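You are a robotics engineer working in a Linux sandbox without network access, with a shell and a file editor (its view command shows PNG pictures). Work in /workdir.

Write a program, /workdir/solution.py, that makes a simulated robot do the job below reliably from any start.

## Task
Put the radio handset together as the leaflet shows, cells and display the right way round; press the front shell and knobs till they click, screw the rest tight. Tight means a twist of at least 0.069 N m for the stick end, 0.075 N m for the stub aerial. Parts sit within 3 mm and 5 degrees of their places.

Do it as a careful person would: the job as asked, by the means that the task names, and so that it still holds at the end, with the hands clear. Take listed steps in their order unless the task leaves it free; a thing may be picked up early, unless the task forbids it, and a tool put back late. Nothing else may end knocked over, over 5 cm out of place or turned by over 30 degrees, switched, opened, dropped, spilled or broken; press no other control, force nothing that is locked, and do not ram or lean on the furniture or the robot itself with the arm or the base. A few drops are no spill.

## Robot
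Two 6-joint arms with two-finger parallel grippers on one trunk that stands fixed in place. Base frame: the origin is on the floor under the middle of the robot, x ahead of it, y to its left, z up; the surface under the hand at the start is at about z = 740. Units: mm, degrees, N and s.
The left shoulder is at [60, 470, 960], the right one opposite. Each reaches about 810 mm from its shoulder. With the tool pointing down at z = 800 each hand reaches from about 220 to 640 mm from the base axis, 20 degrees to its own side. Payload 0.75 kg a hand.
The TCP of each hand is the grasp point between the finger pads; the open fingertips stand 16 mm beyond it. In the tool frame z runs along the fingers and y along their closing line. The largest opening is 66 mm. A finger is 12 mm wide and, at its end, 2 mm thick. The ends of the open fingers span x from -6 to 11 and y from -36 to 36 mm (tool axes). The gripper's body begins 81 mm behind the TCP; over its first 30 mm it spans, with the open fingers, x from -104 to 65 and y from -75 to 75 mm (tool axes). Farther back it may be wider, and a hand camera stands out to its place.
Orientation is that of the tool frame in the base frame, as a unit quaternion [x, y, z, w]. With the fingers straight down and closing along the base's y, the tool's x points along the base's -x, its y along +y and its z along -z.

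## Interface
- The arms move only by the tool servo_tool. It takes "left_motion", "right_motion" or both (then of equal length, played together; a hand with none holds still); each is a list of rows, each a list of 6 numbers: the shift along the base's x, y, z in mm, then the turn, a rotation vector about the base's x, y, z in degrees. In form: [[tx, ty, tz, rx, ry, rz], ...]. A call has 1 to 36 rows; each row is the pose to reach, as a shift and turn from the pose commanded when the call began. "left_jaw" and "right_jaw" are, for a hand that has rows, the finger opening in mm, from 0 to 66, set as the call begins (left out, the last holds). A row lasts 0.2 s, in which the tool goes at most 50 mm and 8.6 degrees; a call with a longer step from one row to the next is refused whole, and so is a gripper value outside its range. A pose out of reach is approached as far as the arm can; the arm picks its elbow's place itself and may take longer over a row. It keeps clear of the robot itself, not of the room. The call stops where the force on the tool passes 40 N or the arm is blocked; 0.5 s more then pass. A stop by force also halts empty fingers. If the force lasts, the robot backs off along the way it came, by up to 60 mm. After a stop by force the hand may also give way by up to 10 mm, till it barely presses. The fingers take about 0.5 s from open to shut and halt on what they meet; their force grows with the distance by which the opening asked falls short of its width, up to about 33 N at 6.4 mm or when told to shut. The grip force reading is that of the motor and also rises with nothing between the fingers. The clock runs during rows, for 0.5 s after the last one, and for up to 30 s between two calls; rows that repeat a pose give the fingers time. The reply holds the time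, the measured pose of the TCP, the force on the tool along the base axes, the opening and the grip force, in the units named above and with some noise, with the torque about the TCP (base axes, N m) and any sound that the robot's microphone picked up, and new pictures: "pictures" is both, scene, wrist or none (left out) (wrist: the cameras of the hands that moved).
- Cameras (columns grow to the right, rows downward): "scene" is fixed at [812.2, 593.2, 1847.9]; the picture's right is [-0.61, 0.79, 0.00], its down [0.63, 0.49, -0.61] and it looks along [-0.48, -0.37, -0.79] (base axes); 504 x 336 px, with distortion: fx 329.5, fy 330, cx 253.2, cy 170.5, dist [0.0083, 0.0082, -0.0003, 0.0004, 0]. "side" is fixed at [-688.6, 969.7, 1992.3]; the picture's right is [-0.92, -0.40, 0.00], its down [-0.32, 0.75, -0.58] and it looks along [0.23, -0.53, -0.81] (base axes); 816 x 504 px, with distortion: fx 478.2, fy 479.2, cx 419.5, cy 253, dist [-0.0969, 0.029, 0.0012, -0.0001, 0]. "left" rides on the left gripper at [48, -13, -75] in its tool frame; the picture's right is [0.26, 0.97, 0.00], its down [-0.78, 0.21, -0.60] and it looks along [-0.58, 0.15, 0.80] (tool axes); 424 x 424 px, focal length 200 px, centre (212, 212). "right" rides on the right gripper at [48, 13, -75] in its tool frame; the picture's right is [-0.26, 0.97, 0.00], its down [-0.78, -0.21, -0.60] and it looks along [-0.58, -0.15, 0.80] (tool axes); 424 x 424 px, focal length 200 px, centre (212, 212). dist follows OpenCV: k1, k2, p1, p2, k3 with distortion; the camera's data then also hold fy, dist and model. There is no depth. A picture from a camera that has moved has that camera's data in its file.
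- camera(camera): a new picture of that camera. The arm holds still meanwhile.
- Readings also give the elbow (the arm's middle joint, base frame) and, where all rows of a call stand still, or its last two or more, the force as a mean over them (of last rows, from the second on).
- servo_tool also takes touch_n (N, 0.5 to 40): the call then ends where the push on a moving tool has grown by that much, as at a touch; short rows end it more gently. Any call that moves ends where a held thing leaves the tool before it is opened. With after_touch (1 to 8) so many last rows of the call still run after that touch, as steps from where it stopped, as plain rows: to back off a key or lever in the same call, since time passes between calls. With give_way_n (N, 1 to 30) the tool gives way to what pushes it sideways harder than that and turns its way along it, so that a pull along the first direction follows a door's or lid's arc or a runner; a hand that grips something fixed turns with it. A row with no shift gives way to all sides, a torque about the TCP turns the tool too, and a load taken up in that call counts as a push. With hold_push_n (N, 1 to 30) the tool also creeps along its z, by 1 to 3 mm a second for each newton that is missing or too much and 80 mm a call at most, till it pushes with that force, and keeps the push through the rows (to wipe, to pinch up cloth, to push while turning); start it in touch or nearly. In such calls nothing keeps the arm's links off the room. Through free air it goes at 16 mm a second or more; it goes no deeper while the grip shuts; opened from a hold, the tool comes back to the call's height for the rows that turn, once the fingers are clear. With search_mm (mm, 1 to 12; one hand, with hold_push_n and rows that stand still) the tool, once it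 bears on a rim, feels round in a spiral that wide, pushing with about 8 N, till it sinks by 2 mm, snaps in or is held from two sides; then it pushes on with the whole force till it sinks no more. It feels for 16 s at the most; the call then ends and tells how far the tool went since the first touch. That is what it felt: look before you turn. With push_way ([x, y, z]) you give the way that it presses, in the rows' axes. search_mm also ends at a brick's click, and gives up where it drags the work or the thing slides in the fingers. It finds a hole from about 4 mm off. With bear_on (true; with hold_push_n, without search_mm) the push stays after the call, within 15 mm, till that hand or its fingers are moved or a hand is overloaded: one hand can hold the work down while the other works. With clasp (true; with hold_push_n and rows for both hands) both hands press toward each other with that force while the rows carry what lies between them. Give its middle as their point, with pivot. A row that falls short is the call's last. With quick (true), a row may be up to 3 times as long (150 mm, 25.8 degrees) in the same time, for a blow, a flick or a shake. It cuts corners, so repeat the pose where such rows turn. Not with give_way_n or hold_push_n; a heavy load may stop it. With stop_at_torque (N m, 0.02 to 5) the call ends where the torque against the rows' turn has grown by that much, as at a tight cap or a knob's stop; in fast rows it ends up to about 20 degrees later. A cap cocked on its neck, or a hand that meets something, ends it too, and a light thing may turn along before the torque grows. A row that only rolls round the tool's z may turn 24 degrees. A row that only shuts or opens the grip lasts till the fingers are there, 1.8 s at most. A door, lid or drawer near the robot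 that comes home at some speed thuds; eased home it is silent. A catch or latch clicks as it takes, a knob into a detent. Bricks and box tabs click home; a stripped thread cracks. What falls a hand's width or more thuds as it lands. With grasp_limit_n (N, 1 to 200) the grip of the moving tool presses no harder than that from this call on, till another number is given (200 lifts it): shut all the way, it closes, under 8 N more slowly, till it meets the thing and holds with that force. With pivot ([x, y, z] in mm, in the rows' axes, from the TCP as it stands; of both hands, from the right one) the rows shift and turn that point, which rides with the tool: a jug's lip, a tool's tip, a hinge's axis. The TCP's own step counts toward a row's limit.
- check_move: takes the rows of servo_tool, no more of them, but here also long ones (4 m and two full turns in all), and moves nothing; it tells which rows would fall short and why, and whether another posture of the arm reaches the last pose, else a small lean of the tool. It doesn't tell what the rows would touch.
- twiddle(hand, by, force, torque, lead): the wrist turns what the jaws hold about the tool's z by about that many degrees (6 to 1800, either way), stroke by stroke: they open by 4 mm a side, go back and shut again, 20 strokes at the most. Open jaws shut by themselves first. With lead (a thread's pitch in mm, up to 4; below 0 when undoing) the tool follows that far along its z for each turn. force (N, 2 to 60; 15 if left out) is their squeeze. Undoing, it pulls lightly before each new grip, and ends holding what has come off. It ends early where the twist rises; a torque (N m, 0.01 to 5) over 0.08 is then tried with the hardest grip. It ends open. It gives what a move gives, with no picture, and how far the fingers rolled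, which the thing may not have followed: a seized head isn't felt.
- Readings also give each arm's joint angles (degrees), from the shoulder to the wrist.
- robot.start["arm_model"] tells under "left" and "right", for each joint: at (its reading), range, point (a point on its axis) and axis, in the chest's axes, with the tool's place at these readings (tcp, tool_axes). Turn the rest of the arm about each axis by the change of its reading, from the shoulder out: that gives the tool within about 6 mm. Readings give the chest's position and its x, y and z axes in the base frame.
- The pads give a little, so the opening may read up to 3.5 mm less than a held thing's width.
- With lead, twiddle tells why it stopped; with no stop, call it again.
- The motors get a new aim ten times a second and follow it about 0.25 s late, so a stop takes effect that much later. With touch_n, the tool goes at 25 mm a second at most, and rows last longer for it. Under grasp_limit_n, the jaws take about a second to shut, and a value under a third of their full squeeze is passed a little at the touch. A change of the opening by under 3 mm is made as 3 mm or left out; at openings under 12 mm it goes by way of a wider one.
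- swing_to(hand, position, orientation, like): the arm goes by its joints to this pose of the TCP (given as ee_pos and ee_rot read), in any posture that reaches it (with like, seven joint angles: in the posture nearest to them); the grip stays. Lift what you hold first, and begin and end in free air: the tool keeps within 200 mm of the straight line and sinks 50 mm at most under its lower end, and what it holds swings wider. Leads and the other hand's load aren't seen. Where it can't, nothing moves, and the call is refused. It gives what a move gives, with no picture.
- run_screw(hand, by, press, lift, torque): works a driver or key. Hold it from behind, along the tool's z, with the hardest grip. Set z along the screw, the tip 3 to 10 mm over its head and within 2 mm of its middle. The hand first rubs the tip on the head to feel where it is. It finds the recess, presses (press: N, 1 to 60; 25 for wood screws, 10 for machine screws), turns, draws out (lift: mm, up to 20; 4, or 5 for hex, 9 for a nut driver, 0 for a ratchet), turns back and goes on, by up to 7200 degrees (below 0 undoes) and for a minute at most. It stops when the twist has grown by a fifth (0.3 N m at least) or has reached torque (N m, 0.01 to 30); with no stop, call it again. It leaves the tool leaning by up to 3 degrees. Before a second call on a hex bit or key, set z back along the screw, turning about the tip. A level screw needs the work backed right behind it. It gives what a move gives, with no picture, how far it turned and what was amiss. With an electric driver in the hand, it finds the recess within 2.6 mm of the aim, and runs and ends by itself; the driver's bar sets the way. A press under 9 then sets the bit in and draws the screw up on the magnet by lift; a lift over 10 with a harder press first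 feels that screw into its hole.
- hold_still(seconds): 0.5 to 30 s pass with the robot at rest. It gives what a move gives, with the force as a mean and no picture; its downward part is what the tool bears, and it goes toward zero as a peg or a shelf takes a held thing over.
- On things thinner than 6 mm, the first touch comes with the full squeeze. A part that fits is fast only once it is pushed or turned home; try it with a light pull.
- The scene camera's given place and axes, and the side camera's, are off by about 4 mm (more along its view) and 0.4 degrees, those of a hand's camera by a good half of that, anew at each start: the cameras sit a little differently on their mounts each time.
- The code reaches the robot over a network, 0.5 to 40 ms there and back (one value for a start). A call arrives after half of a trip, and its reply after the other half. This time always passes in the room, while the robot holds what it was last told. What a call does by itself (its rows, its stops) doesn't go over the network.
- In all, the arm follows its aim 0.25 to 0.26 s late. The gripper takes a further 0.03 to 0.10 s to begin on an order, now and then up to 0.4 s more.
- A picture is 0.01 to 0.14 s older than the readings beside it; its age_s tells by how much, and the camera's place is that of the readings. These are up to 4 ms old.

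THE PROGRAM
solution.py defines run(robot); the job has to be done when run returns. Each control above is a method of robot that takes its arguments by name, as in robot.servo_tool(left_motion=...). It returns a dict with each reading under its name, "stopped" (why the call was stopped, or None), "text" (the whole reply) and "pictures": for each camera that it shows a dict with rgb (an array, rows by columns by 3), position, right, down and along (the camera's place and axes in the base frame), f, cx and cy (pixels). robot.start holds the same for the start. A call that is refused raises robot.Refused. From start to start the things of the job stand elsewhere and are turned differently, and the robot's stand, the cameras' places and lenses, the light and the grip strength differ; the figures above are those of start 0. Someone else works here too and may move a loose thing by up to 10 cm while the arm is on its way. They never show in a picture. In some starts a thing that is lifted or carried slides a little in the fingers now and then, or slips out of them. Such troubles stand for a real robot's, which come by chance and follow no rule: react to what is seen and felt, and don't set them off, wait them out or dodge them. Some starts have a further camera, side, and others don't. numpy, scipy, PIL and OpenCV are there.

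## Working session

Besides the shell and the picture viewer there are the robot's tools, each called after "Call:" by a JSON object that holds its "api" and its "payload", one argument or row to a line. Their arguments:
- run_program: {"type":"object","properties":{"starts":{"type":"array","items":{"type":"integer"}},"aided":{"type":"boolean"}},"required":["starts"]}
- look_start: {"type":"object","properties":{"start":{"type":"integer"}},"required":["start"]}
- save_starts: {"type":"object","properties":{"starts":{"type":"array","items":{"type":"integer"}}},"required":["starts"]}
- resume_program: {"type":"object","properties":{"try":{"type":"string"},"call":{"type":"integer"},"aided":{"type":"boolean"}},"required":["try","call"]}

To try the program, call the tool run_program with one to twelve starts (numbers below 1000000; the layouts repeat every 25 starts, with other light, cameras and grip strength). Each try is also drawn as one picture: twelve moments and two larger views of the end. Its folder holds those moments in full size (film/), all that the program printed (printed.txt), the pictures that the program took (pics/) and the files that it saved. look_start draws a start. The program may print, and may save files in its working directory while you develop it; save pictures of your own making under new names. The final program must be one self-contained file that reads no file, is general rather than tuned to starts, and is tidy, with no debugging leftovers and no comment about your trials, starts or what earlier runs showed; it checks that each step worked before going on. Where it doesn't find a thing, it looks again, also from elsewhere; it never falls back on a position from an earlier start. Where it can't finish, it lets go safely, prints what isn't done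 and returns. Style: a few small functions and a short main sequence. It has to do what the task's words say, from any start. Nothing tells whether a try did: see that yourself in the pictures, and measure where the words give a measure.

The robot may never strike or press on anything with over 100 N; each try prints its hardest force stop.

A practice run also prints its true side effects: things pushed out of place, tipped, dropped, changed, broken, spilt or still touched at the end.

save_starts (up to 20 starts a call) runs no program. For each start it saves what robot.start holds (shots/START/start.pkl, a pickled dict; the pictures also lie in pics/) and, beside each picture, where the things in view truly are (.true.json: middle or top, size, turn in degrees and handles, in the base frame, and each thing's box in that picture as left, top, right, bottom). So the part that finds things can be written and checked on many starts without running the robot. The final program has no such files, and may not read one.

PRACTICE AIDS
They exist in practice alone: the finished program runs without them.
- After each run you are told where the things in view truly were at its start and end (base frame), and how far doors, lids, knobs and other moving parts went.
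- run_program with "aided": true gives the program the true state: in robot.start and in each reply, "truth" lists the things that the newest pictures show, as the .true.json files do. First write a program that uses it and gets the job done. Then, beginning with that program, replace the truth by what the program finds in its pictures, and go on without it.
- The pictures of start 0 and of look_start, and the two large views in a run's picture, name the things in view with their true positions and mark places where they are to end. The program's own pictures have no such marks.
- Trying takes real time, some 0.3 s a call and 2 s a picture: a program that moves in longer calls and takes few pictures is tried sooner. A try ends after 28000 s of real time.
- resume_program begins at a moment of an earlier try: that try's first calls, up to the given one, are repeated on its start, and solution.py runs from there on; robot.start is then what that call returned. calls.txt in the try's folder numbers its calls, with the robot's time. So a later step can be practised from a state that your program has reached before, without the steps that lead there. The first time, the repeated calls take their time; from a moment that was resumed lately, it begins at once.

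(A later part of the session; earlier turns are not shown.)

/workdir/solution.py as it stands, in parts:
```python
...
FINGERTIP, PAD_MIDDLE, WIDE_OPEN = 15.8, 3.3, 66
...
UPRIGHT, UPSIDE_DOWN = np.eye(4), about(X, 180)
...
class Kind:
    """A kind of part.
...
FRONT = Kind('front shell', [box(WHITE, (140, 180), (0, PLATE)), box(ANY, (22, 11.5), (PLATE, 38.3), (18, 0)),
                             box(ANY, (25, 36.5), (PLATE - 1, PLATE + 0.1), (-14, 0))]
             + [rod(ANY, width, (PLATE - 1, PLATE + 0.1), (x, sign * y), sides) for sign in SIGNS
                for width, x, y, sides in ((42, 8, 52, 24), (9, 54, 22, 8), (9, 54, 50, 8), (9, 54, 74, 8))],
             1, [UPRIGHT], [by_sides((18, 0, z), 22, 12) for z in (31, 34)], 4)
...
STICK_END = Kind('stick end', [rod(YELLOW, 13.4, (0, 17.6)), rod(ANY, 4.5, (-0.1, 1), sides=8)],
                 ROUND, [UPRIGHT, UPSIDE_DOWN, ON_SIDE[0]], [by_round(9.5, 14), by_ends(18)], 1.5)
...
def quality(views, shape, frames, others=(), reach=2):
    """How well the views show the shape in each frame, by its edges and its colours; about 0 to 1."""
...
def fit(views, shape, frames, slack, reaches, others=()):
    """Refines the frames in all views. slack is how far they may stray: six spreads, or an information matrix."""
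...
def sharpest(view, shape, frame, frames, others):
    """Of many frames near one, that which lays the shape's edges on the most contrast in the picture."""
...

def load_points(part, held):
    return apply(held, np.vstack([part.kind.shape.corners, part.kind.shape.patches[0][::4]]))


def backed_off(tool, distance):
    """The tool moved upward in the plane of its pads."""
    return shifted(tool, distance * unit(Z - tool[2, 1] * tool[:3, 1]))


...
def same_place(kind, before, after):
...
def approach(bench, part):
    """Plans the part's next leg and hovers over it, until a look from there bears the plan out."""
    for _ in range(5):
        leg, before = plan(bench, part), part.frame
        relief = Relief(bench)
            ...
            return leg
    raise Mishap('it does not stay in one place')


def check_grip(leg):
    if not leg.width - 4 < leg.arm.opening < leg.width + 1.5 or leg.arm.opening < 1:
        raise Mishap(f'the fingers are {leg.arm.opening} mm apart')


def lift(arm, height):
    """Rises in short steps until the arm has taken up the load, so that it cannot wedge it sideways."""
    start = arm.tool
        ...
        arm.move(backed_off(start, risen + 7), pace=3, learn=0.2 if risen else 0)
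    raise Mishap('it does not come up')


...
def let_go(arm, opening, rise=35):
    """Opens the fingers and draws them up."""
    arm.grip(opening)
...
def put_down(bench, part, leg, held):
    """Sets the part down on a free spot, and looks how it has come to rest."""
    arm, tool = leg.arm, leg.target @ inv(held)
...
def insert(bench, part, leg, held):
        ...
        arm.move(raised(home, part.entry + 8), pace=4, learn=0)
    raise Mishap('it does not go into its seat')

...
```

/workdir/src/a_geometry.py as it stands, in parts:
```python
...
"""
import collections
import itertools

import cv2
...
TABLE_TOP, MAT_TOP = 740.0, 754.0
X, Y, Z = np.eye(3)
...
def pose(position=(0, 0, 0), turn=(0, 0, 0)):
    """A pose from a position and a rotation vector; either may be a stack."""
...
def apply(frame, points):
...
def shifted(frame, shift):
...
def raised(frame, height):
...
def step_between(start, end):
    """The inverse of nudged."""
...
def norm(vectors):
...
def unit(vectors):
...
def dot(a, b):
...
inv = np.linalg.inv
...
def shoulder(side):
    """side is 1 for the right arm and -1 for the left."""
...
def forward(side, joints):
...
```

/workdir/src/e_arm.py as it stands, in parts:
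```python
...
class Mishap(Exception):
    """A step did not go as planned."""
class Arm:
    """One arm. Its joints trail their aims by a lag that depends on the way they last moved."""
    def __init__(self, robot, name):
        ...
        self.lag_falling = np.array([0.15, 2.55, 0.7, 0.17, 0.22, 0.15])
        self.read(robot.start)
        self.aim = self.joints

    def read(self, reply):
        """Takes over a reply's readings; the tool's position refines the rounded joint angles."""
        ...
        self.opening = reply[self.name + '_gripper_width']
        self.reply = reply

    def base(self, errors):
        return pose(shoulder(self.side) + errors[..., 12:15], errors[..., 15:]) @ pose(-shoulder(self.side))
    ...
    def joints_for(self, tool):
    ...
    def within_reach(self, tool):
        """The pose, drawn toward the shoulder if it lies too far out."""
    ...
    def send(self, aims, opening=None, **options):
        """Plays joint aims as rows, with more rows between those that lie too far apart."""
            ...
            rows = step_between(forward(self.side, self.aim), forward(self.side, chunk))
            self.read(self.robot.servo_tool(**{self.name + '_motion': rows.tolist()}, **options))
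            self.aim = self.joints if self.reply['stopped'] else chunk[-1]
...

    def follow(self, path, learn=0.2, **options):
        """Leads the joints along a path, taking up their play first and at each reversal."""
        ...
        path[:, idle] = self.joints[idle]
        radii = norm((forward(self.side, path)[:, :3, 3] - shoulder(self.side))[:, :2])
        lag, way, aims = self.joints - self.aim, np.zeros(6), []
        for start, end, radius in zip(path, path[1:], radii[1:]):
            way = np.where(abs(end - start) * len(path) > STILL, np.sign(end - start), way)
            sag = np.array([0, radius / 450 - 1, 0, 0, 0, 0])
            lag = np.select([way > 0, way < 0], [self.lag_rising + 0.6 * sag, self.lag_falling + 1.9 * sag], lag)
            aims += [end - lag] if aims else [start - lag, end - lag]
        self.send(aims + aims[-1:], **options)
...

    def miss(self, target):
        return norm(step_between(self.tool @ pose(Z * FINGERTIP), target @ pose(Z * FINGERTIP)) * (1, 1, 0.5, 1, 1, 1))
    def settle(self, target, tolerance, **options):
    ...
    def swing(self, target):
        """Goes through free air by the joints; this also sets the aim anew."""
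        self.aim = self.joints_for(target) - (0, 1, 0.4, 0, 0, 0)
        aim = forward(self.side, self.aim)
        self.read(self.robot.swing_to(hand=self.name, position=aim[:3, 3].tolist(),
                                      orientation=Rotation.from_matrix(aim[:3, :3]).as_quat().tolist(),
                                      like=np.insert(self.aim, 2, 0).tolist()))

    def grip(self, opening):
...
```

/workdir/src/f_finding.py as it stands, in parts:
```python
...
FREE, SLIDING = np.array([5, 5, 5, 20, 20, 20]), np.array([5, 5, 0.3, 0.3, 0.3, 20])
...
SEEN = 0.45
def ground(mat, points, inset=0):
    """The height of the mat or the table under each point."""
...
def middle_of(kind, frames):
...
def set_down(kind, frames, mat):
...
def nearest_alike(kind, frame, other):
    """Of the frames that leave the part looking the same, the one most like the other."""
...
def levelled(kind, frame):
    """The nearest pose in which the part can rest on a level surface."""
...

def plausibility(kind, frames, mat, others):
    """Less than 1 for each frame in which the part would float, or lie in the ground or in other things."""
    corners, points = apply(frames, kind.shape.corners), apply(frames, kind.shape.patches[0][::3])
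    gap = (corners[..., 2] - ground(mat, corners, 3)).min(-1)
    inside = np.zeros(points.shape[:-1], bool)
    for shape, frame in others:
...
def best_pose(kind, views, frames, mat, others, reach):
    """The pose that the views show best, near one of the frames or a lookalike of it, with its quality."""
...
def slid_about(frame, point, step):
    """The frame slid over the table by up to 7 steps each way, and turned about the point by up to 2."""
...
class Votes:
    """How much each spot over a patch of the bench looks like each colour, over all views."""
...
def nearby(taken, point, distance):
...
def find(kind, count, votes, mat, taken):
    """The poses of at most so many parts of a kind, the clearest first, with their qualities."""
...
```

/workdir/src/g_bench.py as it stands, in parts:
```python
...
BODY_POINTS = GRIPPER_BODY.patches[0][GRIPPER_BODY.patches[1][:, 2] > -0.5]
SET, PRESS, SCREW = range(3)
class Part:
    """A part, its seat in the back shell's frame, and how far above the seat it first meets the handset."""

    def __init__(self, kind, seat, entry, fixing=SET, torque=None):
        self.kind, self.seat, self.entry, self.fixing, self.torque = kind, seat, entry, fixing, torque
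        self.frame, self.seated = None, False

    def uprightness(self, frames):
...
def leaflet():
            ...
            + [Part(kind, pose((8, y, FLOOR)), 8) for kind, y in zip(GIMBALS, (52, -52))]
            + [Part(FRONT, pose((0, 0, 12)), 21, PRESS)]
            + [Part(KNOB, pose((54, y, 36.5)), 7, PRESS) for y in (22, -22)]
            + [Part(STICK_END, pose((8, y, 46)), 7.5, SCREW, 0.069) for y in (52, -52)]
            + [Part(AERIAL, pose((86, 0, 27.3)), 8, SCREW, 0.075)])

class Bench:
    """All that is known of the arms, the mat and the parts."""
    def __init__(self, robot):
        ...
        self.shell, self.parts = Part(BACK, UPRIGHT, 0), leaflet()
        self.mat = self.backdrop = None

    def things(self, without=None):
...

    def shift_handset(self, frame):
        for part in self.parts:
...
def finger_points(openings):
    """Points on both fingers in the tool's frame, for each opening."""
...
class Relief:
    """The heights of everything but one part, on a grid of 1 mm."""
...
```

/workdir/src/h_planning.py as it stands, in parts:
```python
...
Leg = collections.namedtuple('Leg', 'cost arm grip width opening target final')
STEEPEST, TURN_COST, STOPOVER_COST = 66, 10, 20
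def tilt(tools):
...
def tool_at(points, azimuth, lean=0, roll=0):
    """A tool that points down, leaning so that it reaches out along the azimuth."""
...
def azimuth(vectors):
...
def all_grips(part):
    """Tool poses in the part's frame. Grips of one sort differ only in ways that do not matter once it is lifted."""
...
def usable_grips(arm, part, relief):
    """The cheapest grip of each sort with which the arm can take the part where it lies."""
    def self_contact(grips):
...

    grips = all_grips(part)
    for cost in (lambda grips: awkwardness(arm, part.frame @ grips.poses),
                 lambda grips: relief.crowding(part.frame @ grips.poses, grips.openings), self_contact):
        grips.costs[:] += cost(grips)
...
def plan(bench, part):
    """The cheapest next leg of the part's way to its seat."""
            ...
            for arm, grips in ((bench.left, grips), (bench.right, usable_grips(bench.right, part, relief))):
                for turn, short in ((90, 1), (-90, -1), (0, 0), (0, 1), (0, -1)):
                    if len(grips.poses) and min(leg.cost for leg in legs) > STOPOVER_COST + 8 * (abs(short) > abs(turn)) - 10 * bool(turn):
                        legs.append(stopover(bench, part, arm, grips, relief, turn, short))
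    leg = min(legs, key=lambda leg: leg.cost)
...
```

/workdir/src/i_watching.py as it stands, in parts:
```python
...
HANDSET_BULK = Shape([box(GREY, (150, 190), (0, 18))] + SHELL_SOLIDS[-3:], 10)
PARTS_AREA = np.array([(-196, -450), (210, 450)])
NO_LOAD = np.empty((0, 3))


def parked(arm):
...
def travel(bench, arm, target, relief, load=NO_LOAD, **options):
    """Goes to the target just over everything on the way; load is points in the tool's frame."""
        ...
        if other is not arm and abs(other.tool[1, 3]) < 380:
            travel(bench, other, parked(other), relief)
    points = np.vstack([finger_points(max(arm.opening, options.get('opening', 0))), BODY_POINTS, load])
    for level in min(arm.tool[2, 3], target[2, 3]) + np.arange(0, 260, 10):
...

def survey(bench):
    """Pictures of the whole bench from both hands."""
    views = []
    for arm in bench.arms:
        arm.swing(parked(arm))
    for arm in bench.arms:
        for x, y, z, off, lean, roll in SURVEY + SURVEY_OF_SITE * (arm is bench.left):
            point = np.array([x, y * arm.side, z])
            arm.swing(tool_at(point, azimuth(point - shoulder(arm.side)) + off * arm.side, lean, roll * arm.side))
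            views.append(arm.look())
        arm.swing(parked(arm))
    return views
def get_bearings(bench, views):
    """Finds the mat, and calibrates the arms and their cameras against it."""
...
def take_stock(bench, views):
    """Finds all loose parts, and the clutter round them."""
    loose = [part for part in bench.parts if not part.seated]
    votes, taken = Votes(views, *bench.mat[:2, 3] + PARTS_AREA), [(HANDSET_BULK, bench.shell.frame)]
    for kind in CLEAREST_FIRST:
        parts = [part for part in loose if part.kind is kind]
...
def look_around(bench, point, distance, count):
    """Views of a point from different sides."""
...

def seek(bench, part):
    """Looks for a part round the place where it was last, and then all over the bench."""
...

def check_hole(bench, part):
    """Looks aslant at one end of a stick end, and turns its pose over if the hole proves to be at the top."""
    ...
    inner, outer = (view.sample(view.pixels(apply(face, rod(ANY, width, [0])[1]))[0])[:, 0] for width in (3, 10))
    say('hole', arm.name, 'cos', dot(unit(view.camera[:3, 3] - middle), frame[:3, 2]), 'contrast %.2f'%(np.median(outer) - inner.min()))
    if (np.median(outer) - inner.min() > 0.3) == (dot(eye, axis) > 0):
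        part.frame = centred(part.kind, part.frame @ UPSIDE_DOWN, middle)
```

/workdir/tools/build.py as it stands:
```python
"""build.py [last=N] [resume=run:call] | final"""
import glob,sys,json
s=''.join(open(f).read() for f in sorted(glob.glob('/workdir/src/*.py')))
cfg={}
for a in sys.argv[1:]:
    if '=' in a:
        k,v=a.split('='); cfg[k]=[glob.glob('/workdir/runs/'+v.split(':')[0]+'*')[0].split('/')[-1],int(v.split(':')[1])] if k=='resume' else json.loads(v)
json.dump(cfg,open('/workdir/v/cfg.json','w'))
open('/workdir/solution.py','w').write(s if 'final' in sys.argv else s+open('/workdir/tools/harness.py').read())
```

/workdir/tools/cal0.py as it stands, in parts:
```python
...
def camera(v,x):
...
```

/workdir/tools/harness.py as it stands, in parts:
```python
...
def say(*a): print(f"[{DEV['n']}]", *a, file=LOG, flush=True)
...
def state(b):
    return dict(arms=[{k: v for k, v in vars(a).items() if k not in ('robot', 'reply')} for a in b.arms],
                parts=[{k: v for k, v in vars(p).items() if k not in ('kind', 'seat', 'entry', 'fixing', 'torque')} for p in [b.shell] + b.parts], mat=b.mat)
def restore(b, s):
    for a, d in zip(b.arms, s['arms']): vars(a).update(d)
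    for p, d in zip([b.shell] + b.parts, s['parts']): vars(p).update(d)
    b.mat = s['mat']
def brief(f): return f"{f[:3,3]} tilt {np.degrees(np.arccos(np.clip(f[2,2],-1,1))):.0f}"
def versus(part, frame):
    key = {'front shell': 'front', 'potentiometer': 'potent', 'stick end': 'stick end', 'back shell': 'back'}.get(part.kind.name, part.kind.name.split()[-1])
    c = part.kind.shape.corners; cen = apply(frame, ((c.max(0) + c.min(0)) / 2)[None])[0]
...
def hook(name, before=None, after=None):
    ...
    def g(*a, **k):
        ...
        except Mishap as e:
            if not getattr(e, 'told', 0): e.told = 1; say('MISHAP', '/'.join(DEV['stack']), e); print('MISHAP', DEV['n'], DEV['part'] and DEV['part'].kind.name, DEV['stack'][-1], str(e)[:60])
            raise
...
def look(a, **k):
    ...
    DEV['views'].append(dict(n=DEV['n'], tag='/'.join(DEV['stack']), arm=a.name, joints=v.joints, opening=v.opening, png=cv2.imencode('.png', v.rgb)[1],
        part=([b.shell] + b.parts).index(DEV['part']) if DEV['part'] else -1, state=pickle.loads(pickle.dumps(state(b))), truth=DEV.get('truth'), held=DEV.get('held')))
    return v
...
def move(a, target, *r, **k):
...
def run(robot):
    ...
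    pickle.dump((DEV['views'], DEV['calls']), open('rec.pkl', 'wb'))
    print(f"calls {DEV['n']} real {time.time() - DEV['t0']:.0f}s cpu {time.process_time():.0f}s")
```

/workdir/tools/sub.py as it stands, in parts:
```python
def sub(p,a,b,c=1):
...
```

```bash
cd /workdir/tools && cat > ../src/j_handling.py <<'E'
# ---------------------------------------------------------------- handling parts

def load_points(part, held):
    return apply(held, np.vstack([part.kind.shape.corners, part.kind.shape.patches[0][::4]]))


def backed_off(tool, distance):
    """The tool moved upward in the plane of its pads."""
    return shifted(tool, distance * unit(Z - tool[2, 1] * tool[:3, 1]))


def hover(bench, arm, tool):
    """Goes to the lowest pose over the given one from which the wide-open gripper is clear of everything."""
    relief, poses = Relief(bench), raised(tool, np.arange(30, 150, 10))
    gaps = relief.gap(apply(poses, np.vstack([finger_points(WIDE_OPEN), BODY_POINTS])), 3)
    travel(bench, arm, arm.within_reach(poses[np.argmax(gaps > 8)]), relief, opening=WIDE_OPEN)


def approach(bench, part):
    """Plans the part's next leg and hovers over it, until a look from there bears the plan out."""
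    for _ in range(3):
        leg, before = plan(bench, part), part.frame
        hover(bench, leg.arm, part.frame @ leg.grip)
        part.frame = track(bench, part, leg.arm.look())
        if same_place(part.kind, before, part.frame, 6, 10):
            return leg
    raise Mishap('it does not stay in one place')


def straddle(part, leg):
    """Brings the open fingers down on either side of the part."""
    arm, tool = leg.arm, part.frame @ leg.grip
    top = apply(part.frame, part.kind.shape.corners)[:, 2].max()
    above = backed_off(tool, np.clip(top - apply(tool, FINGERTIP * Z[None])[0, 2], 5, 15) + 5)
    arm.grip(leg.opening)
    arm.move(above)
    arm.settle(above, 1.8)
    arm.move(tool, pace=5)
    arm.settle(tool, 1.5)


def check_grip(leg):
    if not max(1, leg.width - 4) < leg.arm.opening < leg.width + 1.5:
        raise Mishap(f'the fingers are {leg.arm.opening} mm apart')


def take_hold(part, leg):
    """Shuts the fingers, which centres the part between them."""
    arm = leg.arm
    arm.grip(0)
    miss = step_between(leg.grip, inv(part.frame) @ arm.tool)[:3]
    arm.held = inv(shifted(leg.grip, miss - leg.grip[:3, 1] * dot(miss, leg.grip[:3, 1])))
    arm.taken_at = arm.tool
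    check_grip(leg)


def lift(arm, height):
    """Rises in short steps until the arm has taken up the load, so that it cannot wedge it sideways."""
    start = arm.tool
    for _ in range(10):
        risen = arm.tool[2, 3] - start[2, 3]
        if risen > 5:
            return arm.move(backed_off(start, height), pace=5)
        arm.move(backed_off(start, risen + 7), pace=3, learn=0.2 if risen else 0)
    raise Mishap('it does not come up')


def carry(bench, part, arm, tool):
    travel(bench, arm, tool, Relief(bench, part), load_points(part, arm.held))


def let_go(arm, opening):
    """Opens the fingers and draws them up."""
    arm.grip(min(opening, WIDE_OPEN))
    arm.held = None
    arm.move(backed_off(arm.tool, 15), pace=5, learn=0)
    arm.move(arm.within_reach(raised(arm.tool, 20)))


def put_down(bench, part, leg):
    """Sets the part down on a free spot, and looks how it has come to rest."""
    arm, tool = leg.arm, leg.target @ inv(leg.arm.held)
    carry(bench, part, arm, raised(tool, 15))
    check_grip(leg)
    arm.move(raised(tool, -0.5), pace=3)
    part.frame = set_down(part.kind, levelled(part.kind, arm.tool @ arm.held), bench.mat)
    part.seated = leg.final
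    let_go(arm, leg.opening)
    hover(bench, arm, tool)
    part.frame = track(bench, part, arm.look())


def sinks_in(arm, home, entry):
    """Lowers the held part into the mouth of its seat and on to the bottom, unless it lands on the rim."""
    arm.move(raised(home, entry + 3), pace=4)
    arm.settle(raised(home, entry + 3), 0.7)
    arm.move(raised(home, entry - 4.5), pace=2, learn=0)
    if arm.tool[2, 3] - home[2, 3] > entry - 2.5:
        return False
    if entry > 5:
        arm.move(raised(arm.tool, home[2, 3] - arm.tool[2, 3] - 1), pace=3, learn=0)
    return arm.tool[2, 3] - home[2, 3] < 4.5


def insert(bench, part, leg):
    """Puts the held part into its seat, aiming by a look at both, and leaves it there."""
    arm, seat = leg.arm, inv(bench.shell.frame) @ raised(leg.target, part.travel)
    carry(bench, part, arm, raised(bench.shell.frame @ seat @ inv(arm.held), part.entry + 14))
    for _ in range(5):
        check_grip(leg)
        view = arm.look(shade=0.8)
        arm.held = track_in_hand(part, view, arm.held)
        track_handset(bench, view, [(part.kind.shape, view.tool @ arm.held)])
        home = bench.shell.frame @ seat @ inv(arm.held)
        if sinks_in(arm, home, part.entry):
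            part.frame, part.seated, part.leg = bench.shell.frame @ seat, True, leg
            let_go(arm, leg.opening)
            return check_seat(bench, part)
        arm.move(raised(home, part.entry + 10), pace=4, learn=0)
    raise Mishap('it does not go into its seat')


def check_seat(bench, part):
    """Looks from above whether the part is in its seat."""
    hover(bench, part.leg.arm, raised(part.frame @ part.leg.grip, 25))
    view = part.leg.arm.look(shade=0.4)
    track_handset(bench, view, [])
    if not (part.fast or shows_seated(bench, part, [view])):
        part.seated = False
        raise Mishap('it is not in its seat')


def press_home(part, leg):
    """Pushes harder and harder until the part clicks."""
    arm = leg.arm
    take_hold(part, leg)
    start, clicks = arm.tool, arm.clicks
    for force in (5, 10, 15, 20, 25, 30, 35, 42):
        with contextlib.suppress(Mishap):
            arm.bear_down(raised(start, arm.tool[2, 3] - start[2, 3] - 0.5), force)
        if arm.clicks > clicks:
            return arm.relax()
    raise Mishap('it does not click')


def tighten(arm, torque):
    """Turns on in small steps, and tells whether the twist reaches the torque."""
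    for _ in range(8):
        arm.roll(arm.rolled + 2)
        if arm.twist > torque:
            return True
    return False


def screw_home(part, leg):
    """Turns the part stroke by stroke under a light push, until the twist is well over what it needs."""
    arm = leg.arm
    arm.relax()
    for _ in range(12):
        arm.roll(-STROKE / 2)
        take_hold(part, leg._replace(grip=inv(part.frame) @ arm.tool))
        arm.bear_down(arm.tool, 5)
        try:
            arm.roll(STROKE / 2, stop_at_torque=0.06)
        except Mishap:
            if tighten(arm, part.torque + TWIST_MARGIN):
                return arm.relax()
        arm.relax()
        arm.grip(leg.opening)
    raise Mishap('it does not get tight')


def fasten(bench, part):
    """Presses or screws home a part that sits loose on its seat."""
    hover(bench, part.leg.arm, part.frame @ part.leg.grip)
    straddle(part, part.leg)
    (press_home if part.fixing == PRESS else screw_home)(part, part.leg)
    part.frame, part.fast = raised(part.frame, -part.travel), True
    let_go(part.leg.arm, part.leg.opening)
    check_seat(bench, part)


def move_on(bench, part):
    """Takes a loose part over one leg of its way to its seat."""
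    if part.frame is None:
        raise Mishap('it is not in sight')
    if part.kind is STICK_END:
        check_hole(bench, part)
    leg = approach(bench, part)
    straddle(part, leg)
    take_hold(part, leg)
    lift(leg.arm, 20)
    check_grip(leg)
    (insert if leg.final and part is not bench.shell else put_down)(bench, part, leg)


# ---------------------------------------------------------------- the job

def free_hands(bench, part):
    """Lets go of the part, after taking it back to where it came from if it is off the ground."""
    for arm in bench.arms:
        if arm.held is not None:
            if arm.opening > 1 and not part.seated and norm(step_between(arm.tool, arm.taken_at)[:3]) > 5:
                carry(bench, part, arm, raised(arm.taken_at, 15))
                arm.move(arm.taken_at, pace=3)
            if not part.seated:
                part.frame = arm.tool @ arm.held
            arm.relax()
            let_go(arm, arm.opening + 8)


def recover(bench, part):
    """After a mishap, frees the hands and finds the handset and the part again."""
    free_hands(bench, part)
    if bench.shell.seated:
        seek_handset(bench)
    if not part.seated:
        seek(bench, part)
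    elif part is not bench.shell:
        check_seat(bench, part)


def install(bench, part):
    """Works on a part until it is done, starting afresh after each mishap."""
    trouble = None
    for _ in range(STEPS_PER_PART):
        try:
            if trouble:
                recover(bench, part)
                trouble = None
            elif not part.done:
                (fasten if part.seated else move_on)(bench, part)
            else:
                return
        except Mishap as mishap:
            print(f'{part.kind.name}: {mishap}')
            trouble, part.mishaps = mishap, part.mishaps + 1
    with contextlib.suppress(Mishap):
        free_hands(bench, part)
    raise Mishap(f'gave up on the {part.kind.name}')


def run(robot):
    bench = Bench(robot)
    try:
        views = survey(bench)
        get_bearings(bench, views)
        take_stock(bench, views)
        for part in [bench.shell] + bench.parts:
            install(bench, part)
        print('The handset is put together.')
    except Mishap as mishap:
        print(f'Stopped: {mishap}. Not done:', ', '.join(part.kind.name for part in bench.parts if not part.done))
    for arm in bench.arms:
        with contextlib.suppress(Mishap):
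            park(bench, arm)
E
python - <<'E'
from sub import sub
sub('a_geometry.py','import collections\n','import collections\nimport contextlib\n')
sub('j_handling.py',"def load_points","STROKE, STEPS_PER_PART = 245, 20\nTWIST_MARGIN = 0.07  # N m, for the wrist's friction and the noise of its reading\n\n\ndef load_points")
# ---- arm
sub('e_arm.py',"""        self.read(robot.start)
""","""        self.held, self.taken_at, self.clicks = None, None, 0
        self.read(robot.start)
""")
sub('e_arm.py',"""        self.reply = reply

""","""        self.twist = reply[self.name + '_wrist_torque'][2]
        self.clicks += any(sound in str(reply.get('heard')) for sound in ('snap', 'click'))
        self.reply = reply

    def call(self, control, **arguments):
        try:
            self.read(getattr(self.robot, control)(**arguments))
        except self.robot.Refused as refusal:
            raise Mishap(refusal) from refusal

""")
sub('e_arm.py',"self.read(self.robot.servo_tool(**{self.name + '_motion': rows.tolist()}, **options))","self.call('servo_tool', **{self.name + '_motion': rows.tolist()}, **options)")
sub('e_arm.py',"""        self.aim = self.joints_for(target) - (0, 1, 0.4, 0, 0, 0)
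        aim = forward(self.side, self.aim)
        self.read(self.robot.swing_to(hand=self.name, position=aim[:3, 3].tolist(),
                                      orientation=Rotation.from_matrix(aim[:3, :3]).as_quat().tolist(),
                                      like=np.insert(self.aim, 2, 0).tolist()))
""","""        aim = self.joints_for(target) - (0, 1, 0.4, 0, 0, 0)
        tool = forward(self.side, aim)
        self.call('swing_to', hand=self.name, position=tool[:3, 3].tolist(), like=np.insert(aim, 2, 0).tolist(),
                  orientation=Rotation.from_matrix(tool[:3, :3]).as_quat().tolist())
        self.aim = self.joints if self.reply['stopped'] else aim
""")
sub('e_arm.py',"""    def follow(self""","""    def lags(self, joints):
        \"\"\"The lags of rising and of falling joints; the shoulder's grow with the reach.\"\"\"
        sag = np.eye(6)[1] * (norm((forward(self.side, joints)[:3, 3] - shoulder(self.side))[:2]) / 450 - 1)
        return self.lag_rising + 0.6 * sag, self.lag_falling + 1.9 * sag

    def follow(self""")
sub('e_arm.py',"""        radii = norm((forward(self.side, path)[:, :3, 3] - shoulder(self.side))[:, :2])
""","")
sub('e_arm.py',"""        for start, end, radius in zip(path, path[1:], radii[1:]):""","""        for start, end in zip(path, path[1:]):""")
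sub('e_arm.py',"""            sag = np.array([0, radius / 450 - 1, 0, 0, 0, 0])
            lag = np.select([way > 0, way < 0], [self.lag_rising + 0.6 * sag, self.lag_falling + 1.9 * sag], lag)
""","""            lag = np.select([way > 0, way < 0], self.lags(end), lag)
""")
sub('e_arm.py',"""    def miss(self""","""    def relax(self):
        \"\"\"Aims so that friction keeps every joint where it is, whatever the hand lets go of.\"\"\"
        self.send([self.joints - np.mean(self.lags(self.joints), 0)] * 2)

    @property
    def rolled(self):
        return self.aim[5] * self.side

    def roll(self, angle, **options):
        \"\"\"Turns the last joint alone; the angle grows the way that a screw goes in.\"\"\"
        self.send([np.r_[self.aim[:5], angle * self.side]], **options)

    def miss(self""")
# ---- bench
sub('g_bench.py','''    """A part, its seat in the back shell's frame, and how far above the seat it first meets the handset."""

    def __init__(self, kind, seat, entry, fixing=SET, torque=None):
        self.kind, self.seat, self.entry, self.fixing, self.torque = kind, seat, entry, fixing, torque
        self.frame, self.seated = None, False
''','''    """A part and its seat in the back shell's frame.

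    From where it first meets the handset it slips in by entry, and is then pressed or screwed down by travel.
    """

    def __init__(self, kind, seat, entry, fixing=SET, travel=0, torque=None):
        self.kind, self.seat, self.entry = kind, seat, entry
        self.fixing, self.travel, self.torque = fixing, travel, torque
        self.frame, self.leg, self.seated, self.fast, self.mishaps = None, None, False, False, 0

    @property
    def done(self):
        return self.seated and (self.fast or self.fixing == SET)
''')
sub('g_bench.py',"21, PRESS)","20, PRESS, 1)")
sub('g_bench.py',"7, PRESS)","6, PRESS, 1)")
sub('g_bench.py',"pose((8, y, 46)), 7.5, SCREW, 0.069)","pose((8, y, 46.5)), 4.5, SCREW, 2.5, 0.069)")
sub('g_bench.py',"8, SCREW, 0.075)","5, SCREW, 2.7, 0.075)")
sub('g_bench.py',"        self.mat = self.backdrop = None\n","        self.mat, self.backdrop, self.chance = None, None, np.random.default_rng(0)\n")
# ---- planning
sub('h_planning.py',"""    grips = all_grips(part)
""","""    grips = all_grips(part)
    grips.costs[:] += np.random.default_rng(part.mishaps).random(grips.sort.max() + 1)[grips.sort] * part.mishaps
""")
sub('g_bench.py',"        self.mat, self.backdrop, self.chance = None, None, np.random.default_rng(0)\n","        self.mat, self.backdrop, self.surveys = None, None, 0\n")
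sub('h_planning.py','''    """The cheapest grip of each sort with which the arm can take the part where it lies."""''','''    """The cheapest grip of each sort with which the arm can take the part where it lies; mishaps shuffle them."""''')
sub('h_planning.py',"""                for turn, short in ((90, 1), (-90, -1), (0, 0), (0, 1), (0, -1)):
                    if len(grips.poses) and min(leg.cost for leg in legs) > STOPOVER_COST + 8 * (abs(short) > abs(turn)) - 10 * bool(turn):
""","""                for turn, short, least in ((90, 1, TURN_COST), (-90, -1, TURN_COST), (0, 0, STOPOVER_COST),
                                           (0, 1, STOPOVER_COST + 8), (0, -1, STOPOVER_COST + 8)):
                    if len(grips.poses) and min(leg.cost for leg in legs) > least:
""")
# ---- watching
s=open('../src/i_watching.py').read()
i,j=s.index('def seek(bench'),s.index('def check_hole')
s=s[:i]+'''def same_place(kind, before, after, distance, angle):
    return (norm(middle_of(kind, after) - middle_of(kind, before)) < distance
            and norm(step_between(before, nearest_alike(kind, after, before))[3:]) < angle)


def track(bench, part, view):
    """A loose part's pose from a close view of where it should be; the ground under it tells how far off it is."""
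    others = nearby(bench.things(part), part.frame[:3, 3], part.kind.shape.radius + 40)
    frame, good = best_pose(part.kind, [view], part.frame[None], bench.mat, others, 8)
    if good < SEEN:
        raise Mishap('it is not where it was')
    sight, gap = middle_of(part.kind, frame) - view.camera[:3, 3], ground_gap(part.kind, frame, bench.mat)
    if abs(gap) < 9 and unit(sight)[2] < -0.6:
        frame = shifted(frame, -gap * sight / sight[2])
    return nearest_alike(part.kind, frame, part.frame)


def track_handset(bench, view, others):
    """Updates the handset's pose from a close view."""
    seen = bench.outer_shell()
    others = others + [(part.kind.shape, part.frame) for part in bench.parts if part.seated and part is not seen]
    shape = seen.kind.shape
    for steps in ((1, 0.4), (2.2, 1, 0.4)):
        frame = seen.frame
        for step in steps:
            frame = sharpest(view, shape, frame, slid_about(frame, view.tool[:3, 3], step), others)
        frames = fit([view], shape, frame[None], SLIDING, (3, 2, 2), others)[0]
        if quality([view], shape, frames, others)[0] > 0.7:
            return bench.shift_handset(frames[0] @ inv(seen.frame) @ bench.shell.frame)
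    raise Mishap('the handset is not where it was')


def track_in_hand(part, view, held):
    """The part's pose in the tool's frame, from a view of it between the fingers, down which it may have slid."""
    turn, frame, slides = view.tool[:3, :3], view.tool @ held, np.array([0, 4, 8])
    lever = np.radians(np.cross(turn.T, frame[:3, 3] - apply(view.tool, PINCH[None])[0]).T)
    moves = np.block([[turn, lever], [np.zeros((3, 3)), turn]]) * IN_HAND
    frames = fit([view], part.kind.shape, raised(frame, -slides), inv(moves @ moves.T), (8, 6, 4, 3, 2, 2))[0]
    return inv(view.tool) @ frames[np.argmax(quality([view], part.kind.shape, frames) - slides / 200)]


def shows_seated(bench, part, views):
    """Whether the views show the part in its seat."""
    seat, others = raised(bench.shell.frame @ part.seat, part.travel), bench.things(part)
    frames = fit(views, part.kind.shape, seat[None], IN_SEAT, (8, 6, 4, 3, 2, 2), others)[0]
    return quality(views, part.kind.shape, frames, others)[0] > 0.25 and same_place(part.kind, seat, frames[0], 4, 8)


def search(bench, kind, frame, views, taken):
    """The pose of a thing that the views show at the frame or round it, or None."""
    point = middle_of(kind, frame)
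    found = [best_pose(kind, views, frame[None], bench.mat, nearby(taken, point, 100), 10)]
    if found[0][1] < SEEN + 0.2:
        found += find(kind, 1, Votes(views, point - 150, point + 150), bench.mat, taken)
    frame, good = max(found, key=lambda item: item[1])
    return frame if good > SEEN else None


def seek(bench, part):
    """Looks for a part round the place where it was last, and then all over the bench."""
    if part.frame is not None:
        point = middle_of(part.kind, part.frame)
        views = look_around(bench, np.r_[point[:2], MAT_TOP], 230, 5)
        part.frame = search(bench, part.kind, part.frame, views, bench.things(part))
    if part.frame is None:
        take_stock(bench, survey(bench))
    if part.frame is None:
        raise Mishap('it is not in sight')
    seat = raised(bench.shell.frame @ part.seat, part.travel)
    if part.leg and same_place(part.kind, seat, part.frame, 2.5, 5):
        part.frame, part.seated = nearest_alike(part.kind, seat, part.leg.target), True


def seek_handset(bench):
    """Looks whether the handset is in its place, and else all round it."""
    with contextlib.suppress(Mishap):
        return track_handset(bench, look_around(bench, bench.shell.frame[:3, 3], 200, 1)[0], [])
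    outer = bench.outer_shell()
    parts = [outer] + ([part for part in bench.parts if part.seated] if outer is bench.shell else [bench.shell])
    solids = [(colour, apply(part.seat, corners)) for part in parts for colour, corners in part.kind.shape.solids]
    views = look_around(bench, bench.shell.frame[:3, 3], 300, 5)
    frame = search(bench, Kind('handset', solids, 1, [UPRIGHT], [], 5), bench.shell.frame, views, [])
    if frame is None:
        raise Mishap('the handset is not in sight')
    bench.shift_handset(frame)


'''+s[j:]
s=s.replace("""    say('hole', arm.name, 'cos', dot(unit(view.camera[:3, 3] - middle), frame[:3, 2]), 'contrast %.2f'%(np.median(outer) - inner.min()))
""","")
open('../src/i_watching.py','w').write(s)
sub('i_watching.py',"NO_LOAD = np.empty((0, 3))\n","""NO_LOAD, PINCH = np.empty((0, 3)), np.array([PAD_MIDDLE, 0, FINGERTIP - 4])
IN_HAND, IN_SEAT = np.array([0.8, 0.5, 2, 0.5, 2.5, 0.5]), np.array([1, 1, 2, 5, 5, 5])
""")
sub('i_watching.py',"""            travel(bench, other, parked(other), relief)
""","""            park(bench, other)
""")
sub('i_watching.py',"def survey(bench):\n    \"\"\"Pictures of the whole bench from both hands.\"\"\"\n    views = []\n    for arm in bench.arms:\n        arm.swing(parked(arm))\n",
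"""def park(bench, arm):
    if bench.backdrop is not None:
        travel(bench, arm, parked(arm), Relief(bench))
    arm.swing(parked(arm))


def survey(bench):
    \"\"\"Pictures of the whole bench from both hands, each time from somewhat different places.\"\"\"
    views, aside = [], 25 * np.sin(2 * bench.surveys)
    bench.surveys += 1
    for arm in bench.arms:
        park(bench, arm)
""")
sub('i_watching.py',"""            point = np.array([x, y * arm.side, z])
            arm.swing(tool_at(point, azimuth(point - shoulder(arm.side)) + off * arm.side, lean, roll * arm.side))
            views.append(arm.look())
""","""            point = np.array([x - abs(aside), (y + aside) * arm.side, z])
            with contextlib.suppress(Mishap):
                arm.swing(tool_at(point, azimuth(point - shoulder(arm.side)) + off * arm.side, lean, roll * arm.side))
            views.append(arm.look())
""")
sub('i_watching.py',"""            park(bench, other)
""","""            travel(bench, other, parked(other), relief)
""")
sub('i_watching.py',"""    votes, taken = Votes(views, *bench.mat[:2, 3] + PARTS_AREA), [(HANDSET_BULK, bench.shell.frame)]
""","""    votes = Votes(views, *bench.mat[:2, 3] + PARTS_AREA + [(0, 0), (0, 170 * bench.shell.seated)])
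    taken = [(HANDSET_BULK, bench.shell.frame)] + [(part.kind.shape, part.frame) for part in bench.parts if part.seated]
""")
sub('g_bench.py',"    def shift_handset","""    def outer_shell(self):
        return next((part for part in self.parts if part.kind is FRONT and part.seated), self.shell)

    def shift_handset""")
sub('f_finding.py',"def plausibility(","""def ground_gap(kind, frames, mat):
    corners = apply(frames, kind.shape.corners)
    return (corners[..., 2] - ground(mat, corners, 3)).min(-1)


def plausibility(""")
sub('f_finding.py',"""    corners, points = apply(frames, kind.shape.corners), apply(frames, kind.shape.patches[0][::3])
    gap = (corners[..., 2] - ground(mat, corners, 3)).min(-1)
""","""    gap, points = ground_gap(kind, frames, mat), apply(frames, kind.shape.patches[0][::3])
""")
E
cat > hooks.py <<'E'
for n_ in ('survey','get_bearings','look_around','travel','put_down','check_hole','insert','sinks_in','let_go','approach','straddle','take_hold','lift','check_seat','free_hands','seek_handset','press_home','screw_home','hover','park'): hook(n_)
hook('take_stock', after=lambda r,b,v: say('stock', b.mat[:3,3], [p.kind.name for p in b.parts if p.frame is None]))
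hook('move_on', before=checkpoint); hook('fasten', before=checkpoint); hook('recover', before=checkpoint)
hook('seek', before=lambda b,p: say('SEEK'), after=lambda r,b,p: say('  found', brief(p.frame), p.seated, versus(p,p.frame)))
hook('plan', after=lambda L,b,p: say(f' plan {L.arm.name} cost {L.cost:.1f} final {L.final} w {L.width} open {L.opening} tilt {tilt(p.frame@L.grip):.0f}/{tilt(L.target@L.grip):.0f} from', brief(p.frame), 'to', brief(L.target)))
hook('track', after=lambda r,b,p,v: say('  track', brief(r), 'moved', step_between(p.frame,r), 'q %.2f'%quality([v],p.kind.shape,r[None],nearby(b.things(p),r[:3,3],80))[0], versus(p,r)))
def _hb(b,*a): DEV['before']=b.shell.frame
hook('track_handset', before=_hb, after=lambda r,b,*a: say('  handset moved', step_between(DEV['before'],b.shell.frame)))
hook('track_in_hand', after=lambda r,p,v,h: say('  in hand moved', step_between(h,r)))
hook('sinks_in', after=lambda r,a,h,e: say('  sinks', r, step_between(h,a.tool)))
hook('shows_seated', after=lambda r,b,p,v: say('  shows seated', r, versus(p,p.frame)))
hook('tighten', after=lambda r,a,t: say('  tighten', r, a.twist, versus(DEV['part'],DEV['part'].frame)))
_bd,_roll=Arm.bear_down,Arm.roll
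def bear_down(a,t,f):
    try: _bd(a,t,f)
    finally: say('    press',f,step_between(a.taken_at,a.tool)[:3],a.reply[a.name+'_contact_force'])
def roll(a,t,**k):
    try: _roll(a,t,**k)
    finally: say('    roll %.0f'%t,a.tool[:3,3],'T',a.twist,versus(DEV['part'],DEV['part'].frame))
Arm.bear_down,Arm.roll=bear_down,roll
E
python - <<'E'
s=open('harness.py').read()
s=s.replace("""parts=[{k: v for k, v in vars(p).items() if k not in ('kind', 'seat', 'entry', 'fixing', 'torque')} for p in""","""parts=[{k: (tuple(v._replace(arm=None)) if k == 'leg' and v else v) for k, v in vars(p).items() if k not in ('kind', 'seat', 'entry', 'fixing', 'torque', 'travel')} for p in""")
s=s.replace("""s['parts']): vars(p).update(d)
""","""s['parts']):
        vars(p).update(d)
        if p.leg: p.leg = Leg(*p.leg)._replace(arm=b.left)
        if 'fast' not in d: p.fast = p.seated and p.fixing != SET
""")
s=s.replace("held=DEV.get('held')","held=a.held")
s=s.replace("; print('MISHAP', DEV['n'], DEV['part'] and DEV['part'].kind.name, DEV['stack'][-1], str(e)[:60])","")
s=s.replace("    print(f\"calls {DEV['n']}","    say('END'); print(f\"calls {DEV['n']}")
s=s.replace("""return f"truth err {cen - t['centre']} tilt {t['tilt']}\"""","""return f"truth err {cen - t['centre']} tilt {t['tilt']} yaw {t['yaw']}\"""")
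s=s.replace("""'back shell': 'back'}""","""'back shell': 'back', 'radio module': 'radio'}""")
open('harness.py','w').write(s)
E
sed -i "s/'move \[\|X//" /dev/null 2>/dev/null; grep -n "fast\|held" harness.py | cut -c1-120; cd .. && python tools/build.py resume=024:556 && python -m pyflakes solution.py 2>&1 | head
```

```text
30:        if 'fast' not in d: p.fast = p.seated and p.fixing != SET
57:        part=([b.shell] + b.parts).index(DEV['part']) if DEV['part'] else -1, state=pickle.loads(pickle.dumps(state(b
python3.13: No module named pyflakes
```

Call:
{"api": "resume_program", "payload": {
  "try": "024_start0",
  "call": 556,
  "aided": true
}}

```text
start 0: the program ran to its end; ended at 1946 s after 489 calls; force stops 0; side effects: none; picture: runs/029_start0/film.png
truly, at the start (base frame, mm): handset cell middle [412.0, 392.0, 763.0], turned -80.0 degrees; handset cell middle [348.0, 268.0, 759.0], turned -20.0 degrees; radio module middle [419.0, -297.0, 749.0], turned 97.0 degrees; display unit middle [376.0, -15.0, 767.0], turned -57.0 degrees; toggle switch middle [335.0, 56.0, 764.0], turned 92.0 degrees; toggle switch middle [337.0, 131.0, 747.0], turned -147.0 degrees; toggle switch middle [347.0, -144.0, 764.0], turned 133.0 degrees; toggle switch middle [522.0, -153.0, 778.0], turned 70.0 degrees; potentiometer middle [386.0, 170.0, 774.0], turned 128.0 degrees; stick gimbal middle [654.0, -93.0, 779.0], turned 172.0 degrees; potentiometer middle [543.0, -83.0, 774.0], turned -120.0 degrees; stick gimbal middle [676.0, 103.0, 775.0], turned 45.0 degrees; trim knob middle [425.0, -95.0, 761.0], turned -6.0 degrees; stick end middle [369.0, -176.0, 761.0], turned -165.0 degrees; trim knob middle [411.0, -255.0, 747.0], turned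 -178.0 degrees; stick end middle [340.0, 179.0, 747.0], turned 165.0 degrees
truly, at the end (base frame, mm): display unit middle [435.0, 512.0, 757.0], turned 53.0 degrees; toggle switch middle [336.0, 493.0, 768.0], turned 53.0 degrees; toggle switch middle [350.0, 513.0, 768.0], turned -37.0 degrees; toggle switch middle [410.0, 593.0, 768.0], turned -37.0 degrees; toggle switch middle [424.0, 612.0, 768.0], turned 143.0 degrees; stick gimbal middle [386.0, 484.0, 769.0], turned 53.0 degrees; stick gimbal middle [449.0, 567.0, 769.0], turned 143.0 degrees; trim knob middle [367.0, 535.0, 783.0], turned -3.0 degrees; stick end middle [386.0, 484.0, 795.0], turned -165.0 degrees; trim knob middle [394.0, 570.0, 783.0], turned -179.0 degrees; stick end middle [449.0, 567.0, 796.0], turned -101.0 degrees; handset front shell middle [424.0, 520.0, 771.0], turned 53.0 degrees; stub aerial middle [355.0, 572.0, 809.0], turned -173.0 degrees; handset back shell middle [414.0, 528.0, 757.0], turned 53.0 degrees; orange crew t-shirt middle [499.0, -500.0, 770.0], its own corners (two of the hem, then the upper outer ends) [[421.0, -479.0, 742.0], [487.0, -529.0, 745.0], [486.0, -586.0, 741.0], [443.0, -411.0, 741.0]], the middle of its top edge [597.0, -525.0, 749.0], 18% lying open; video lead middle [437.0, 730.0, 743.0]
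stick end: it is not where it was
stick end: it is not where it was
stick end: the fingers are 0.0 mm apart
stick end: the fingers are 0.0 mm apart
stick end: the fingers are 0.0 mm apart
aerial: the handset is not where it was
aerial: the fingers are 7.6 mm apart
aerial: the handset is not where it was
The handset is put together.
calls 1045 real 928s cpu 30s
```

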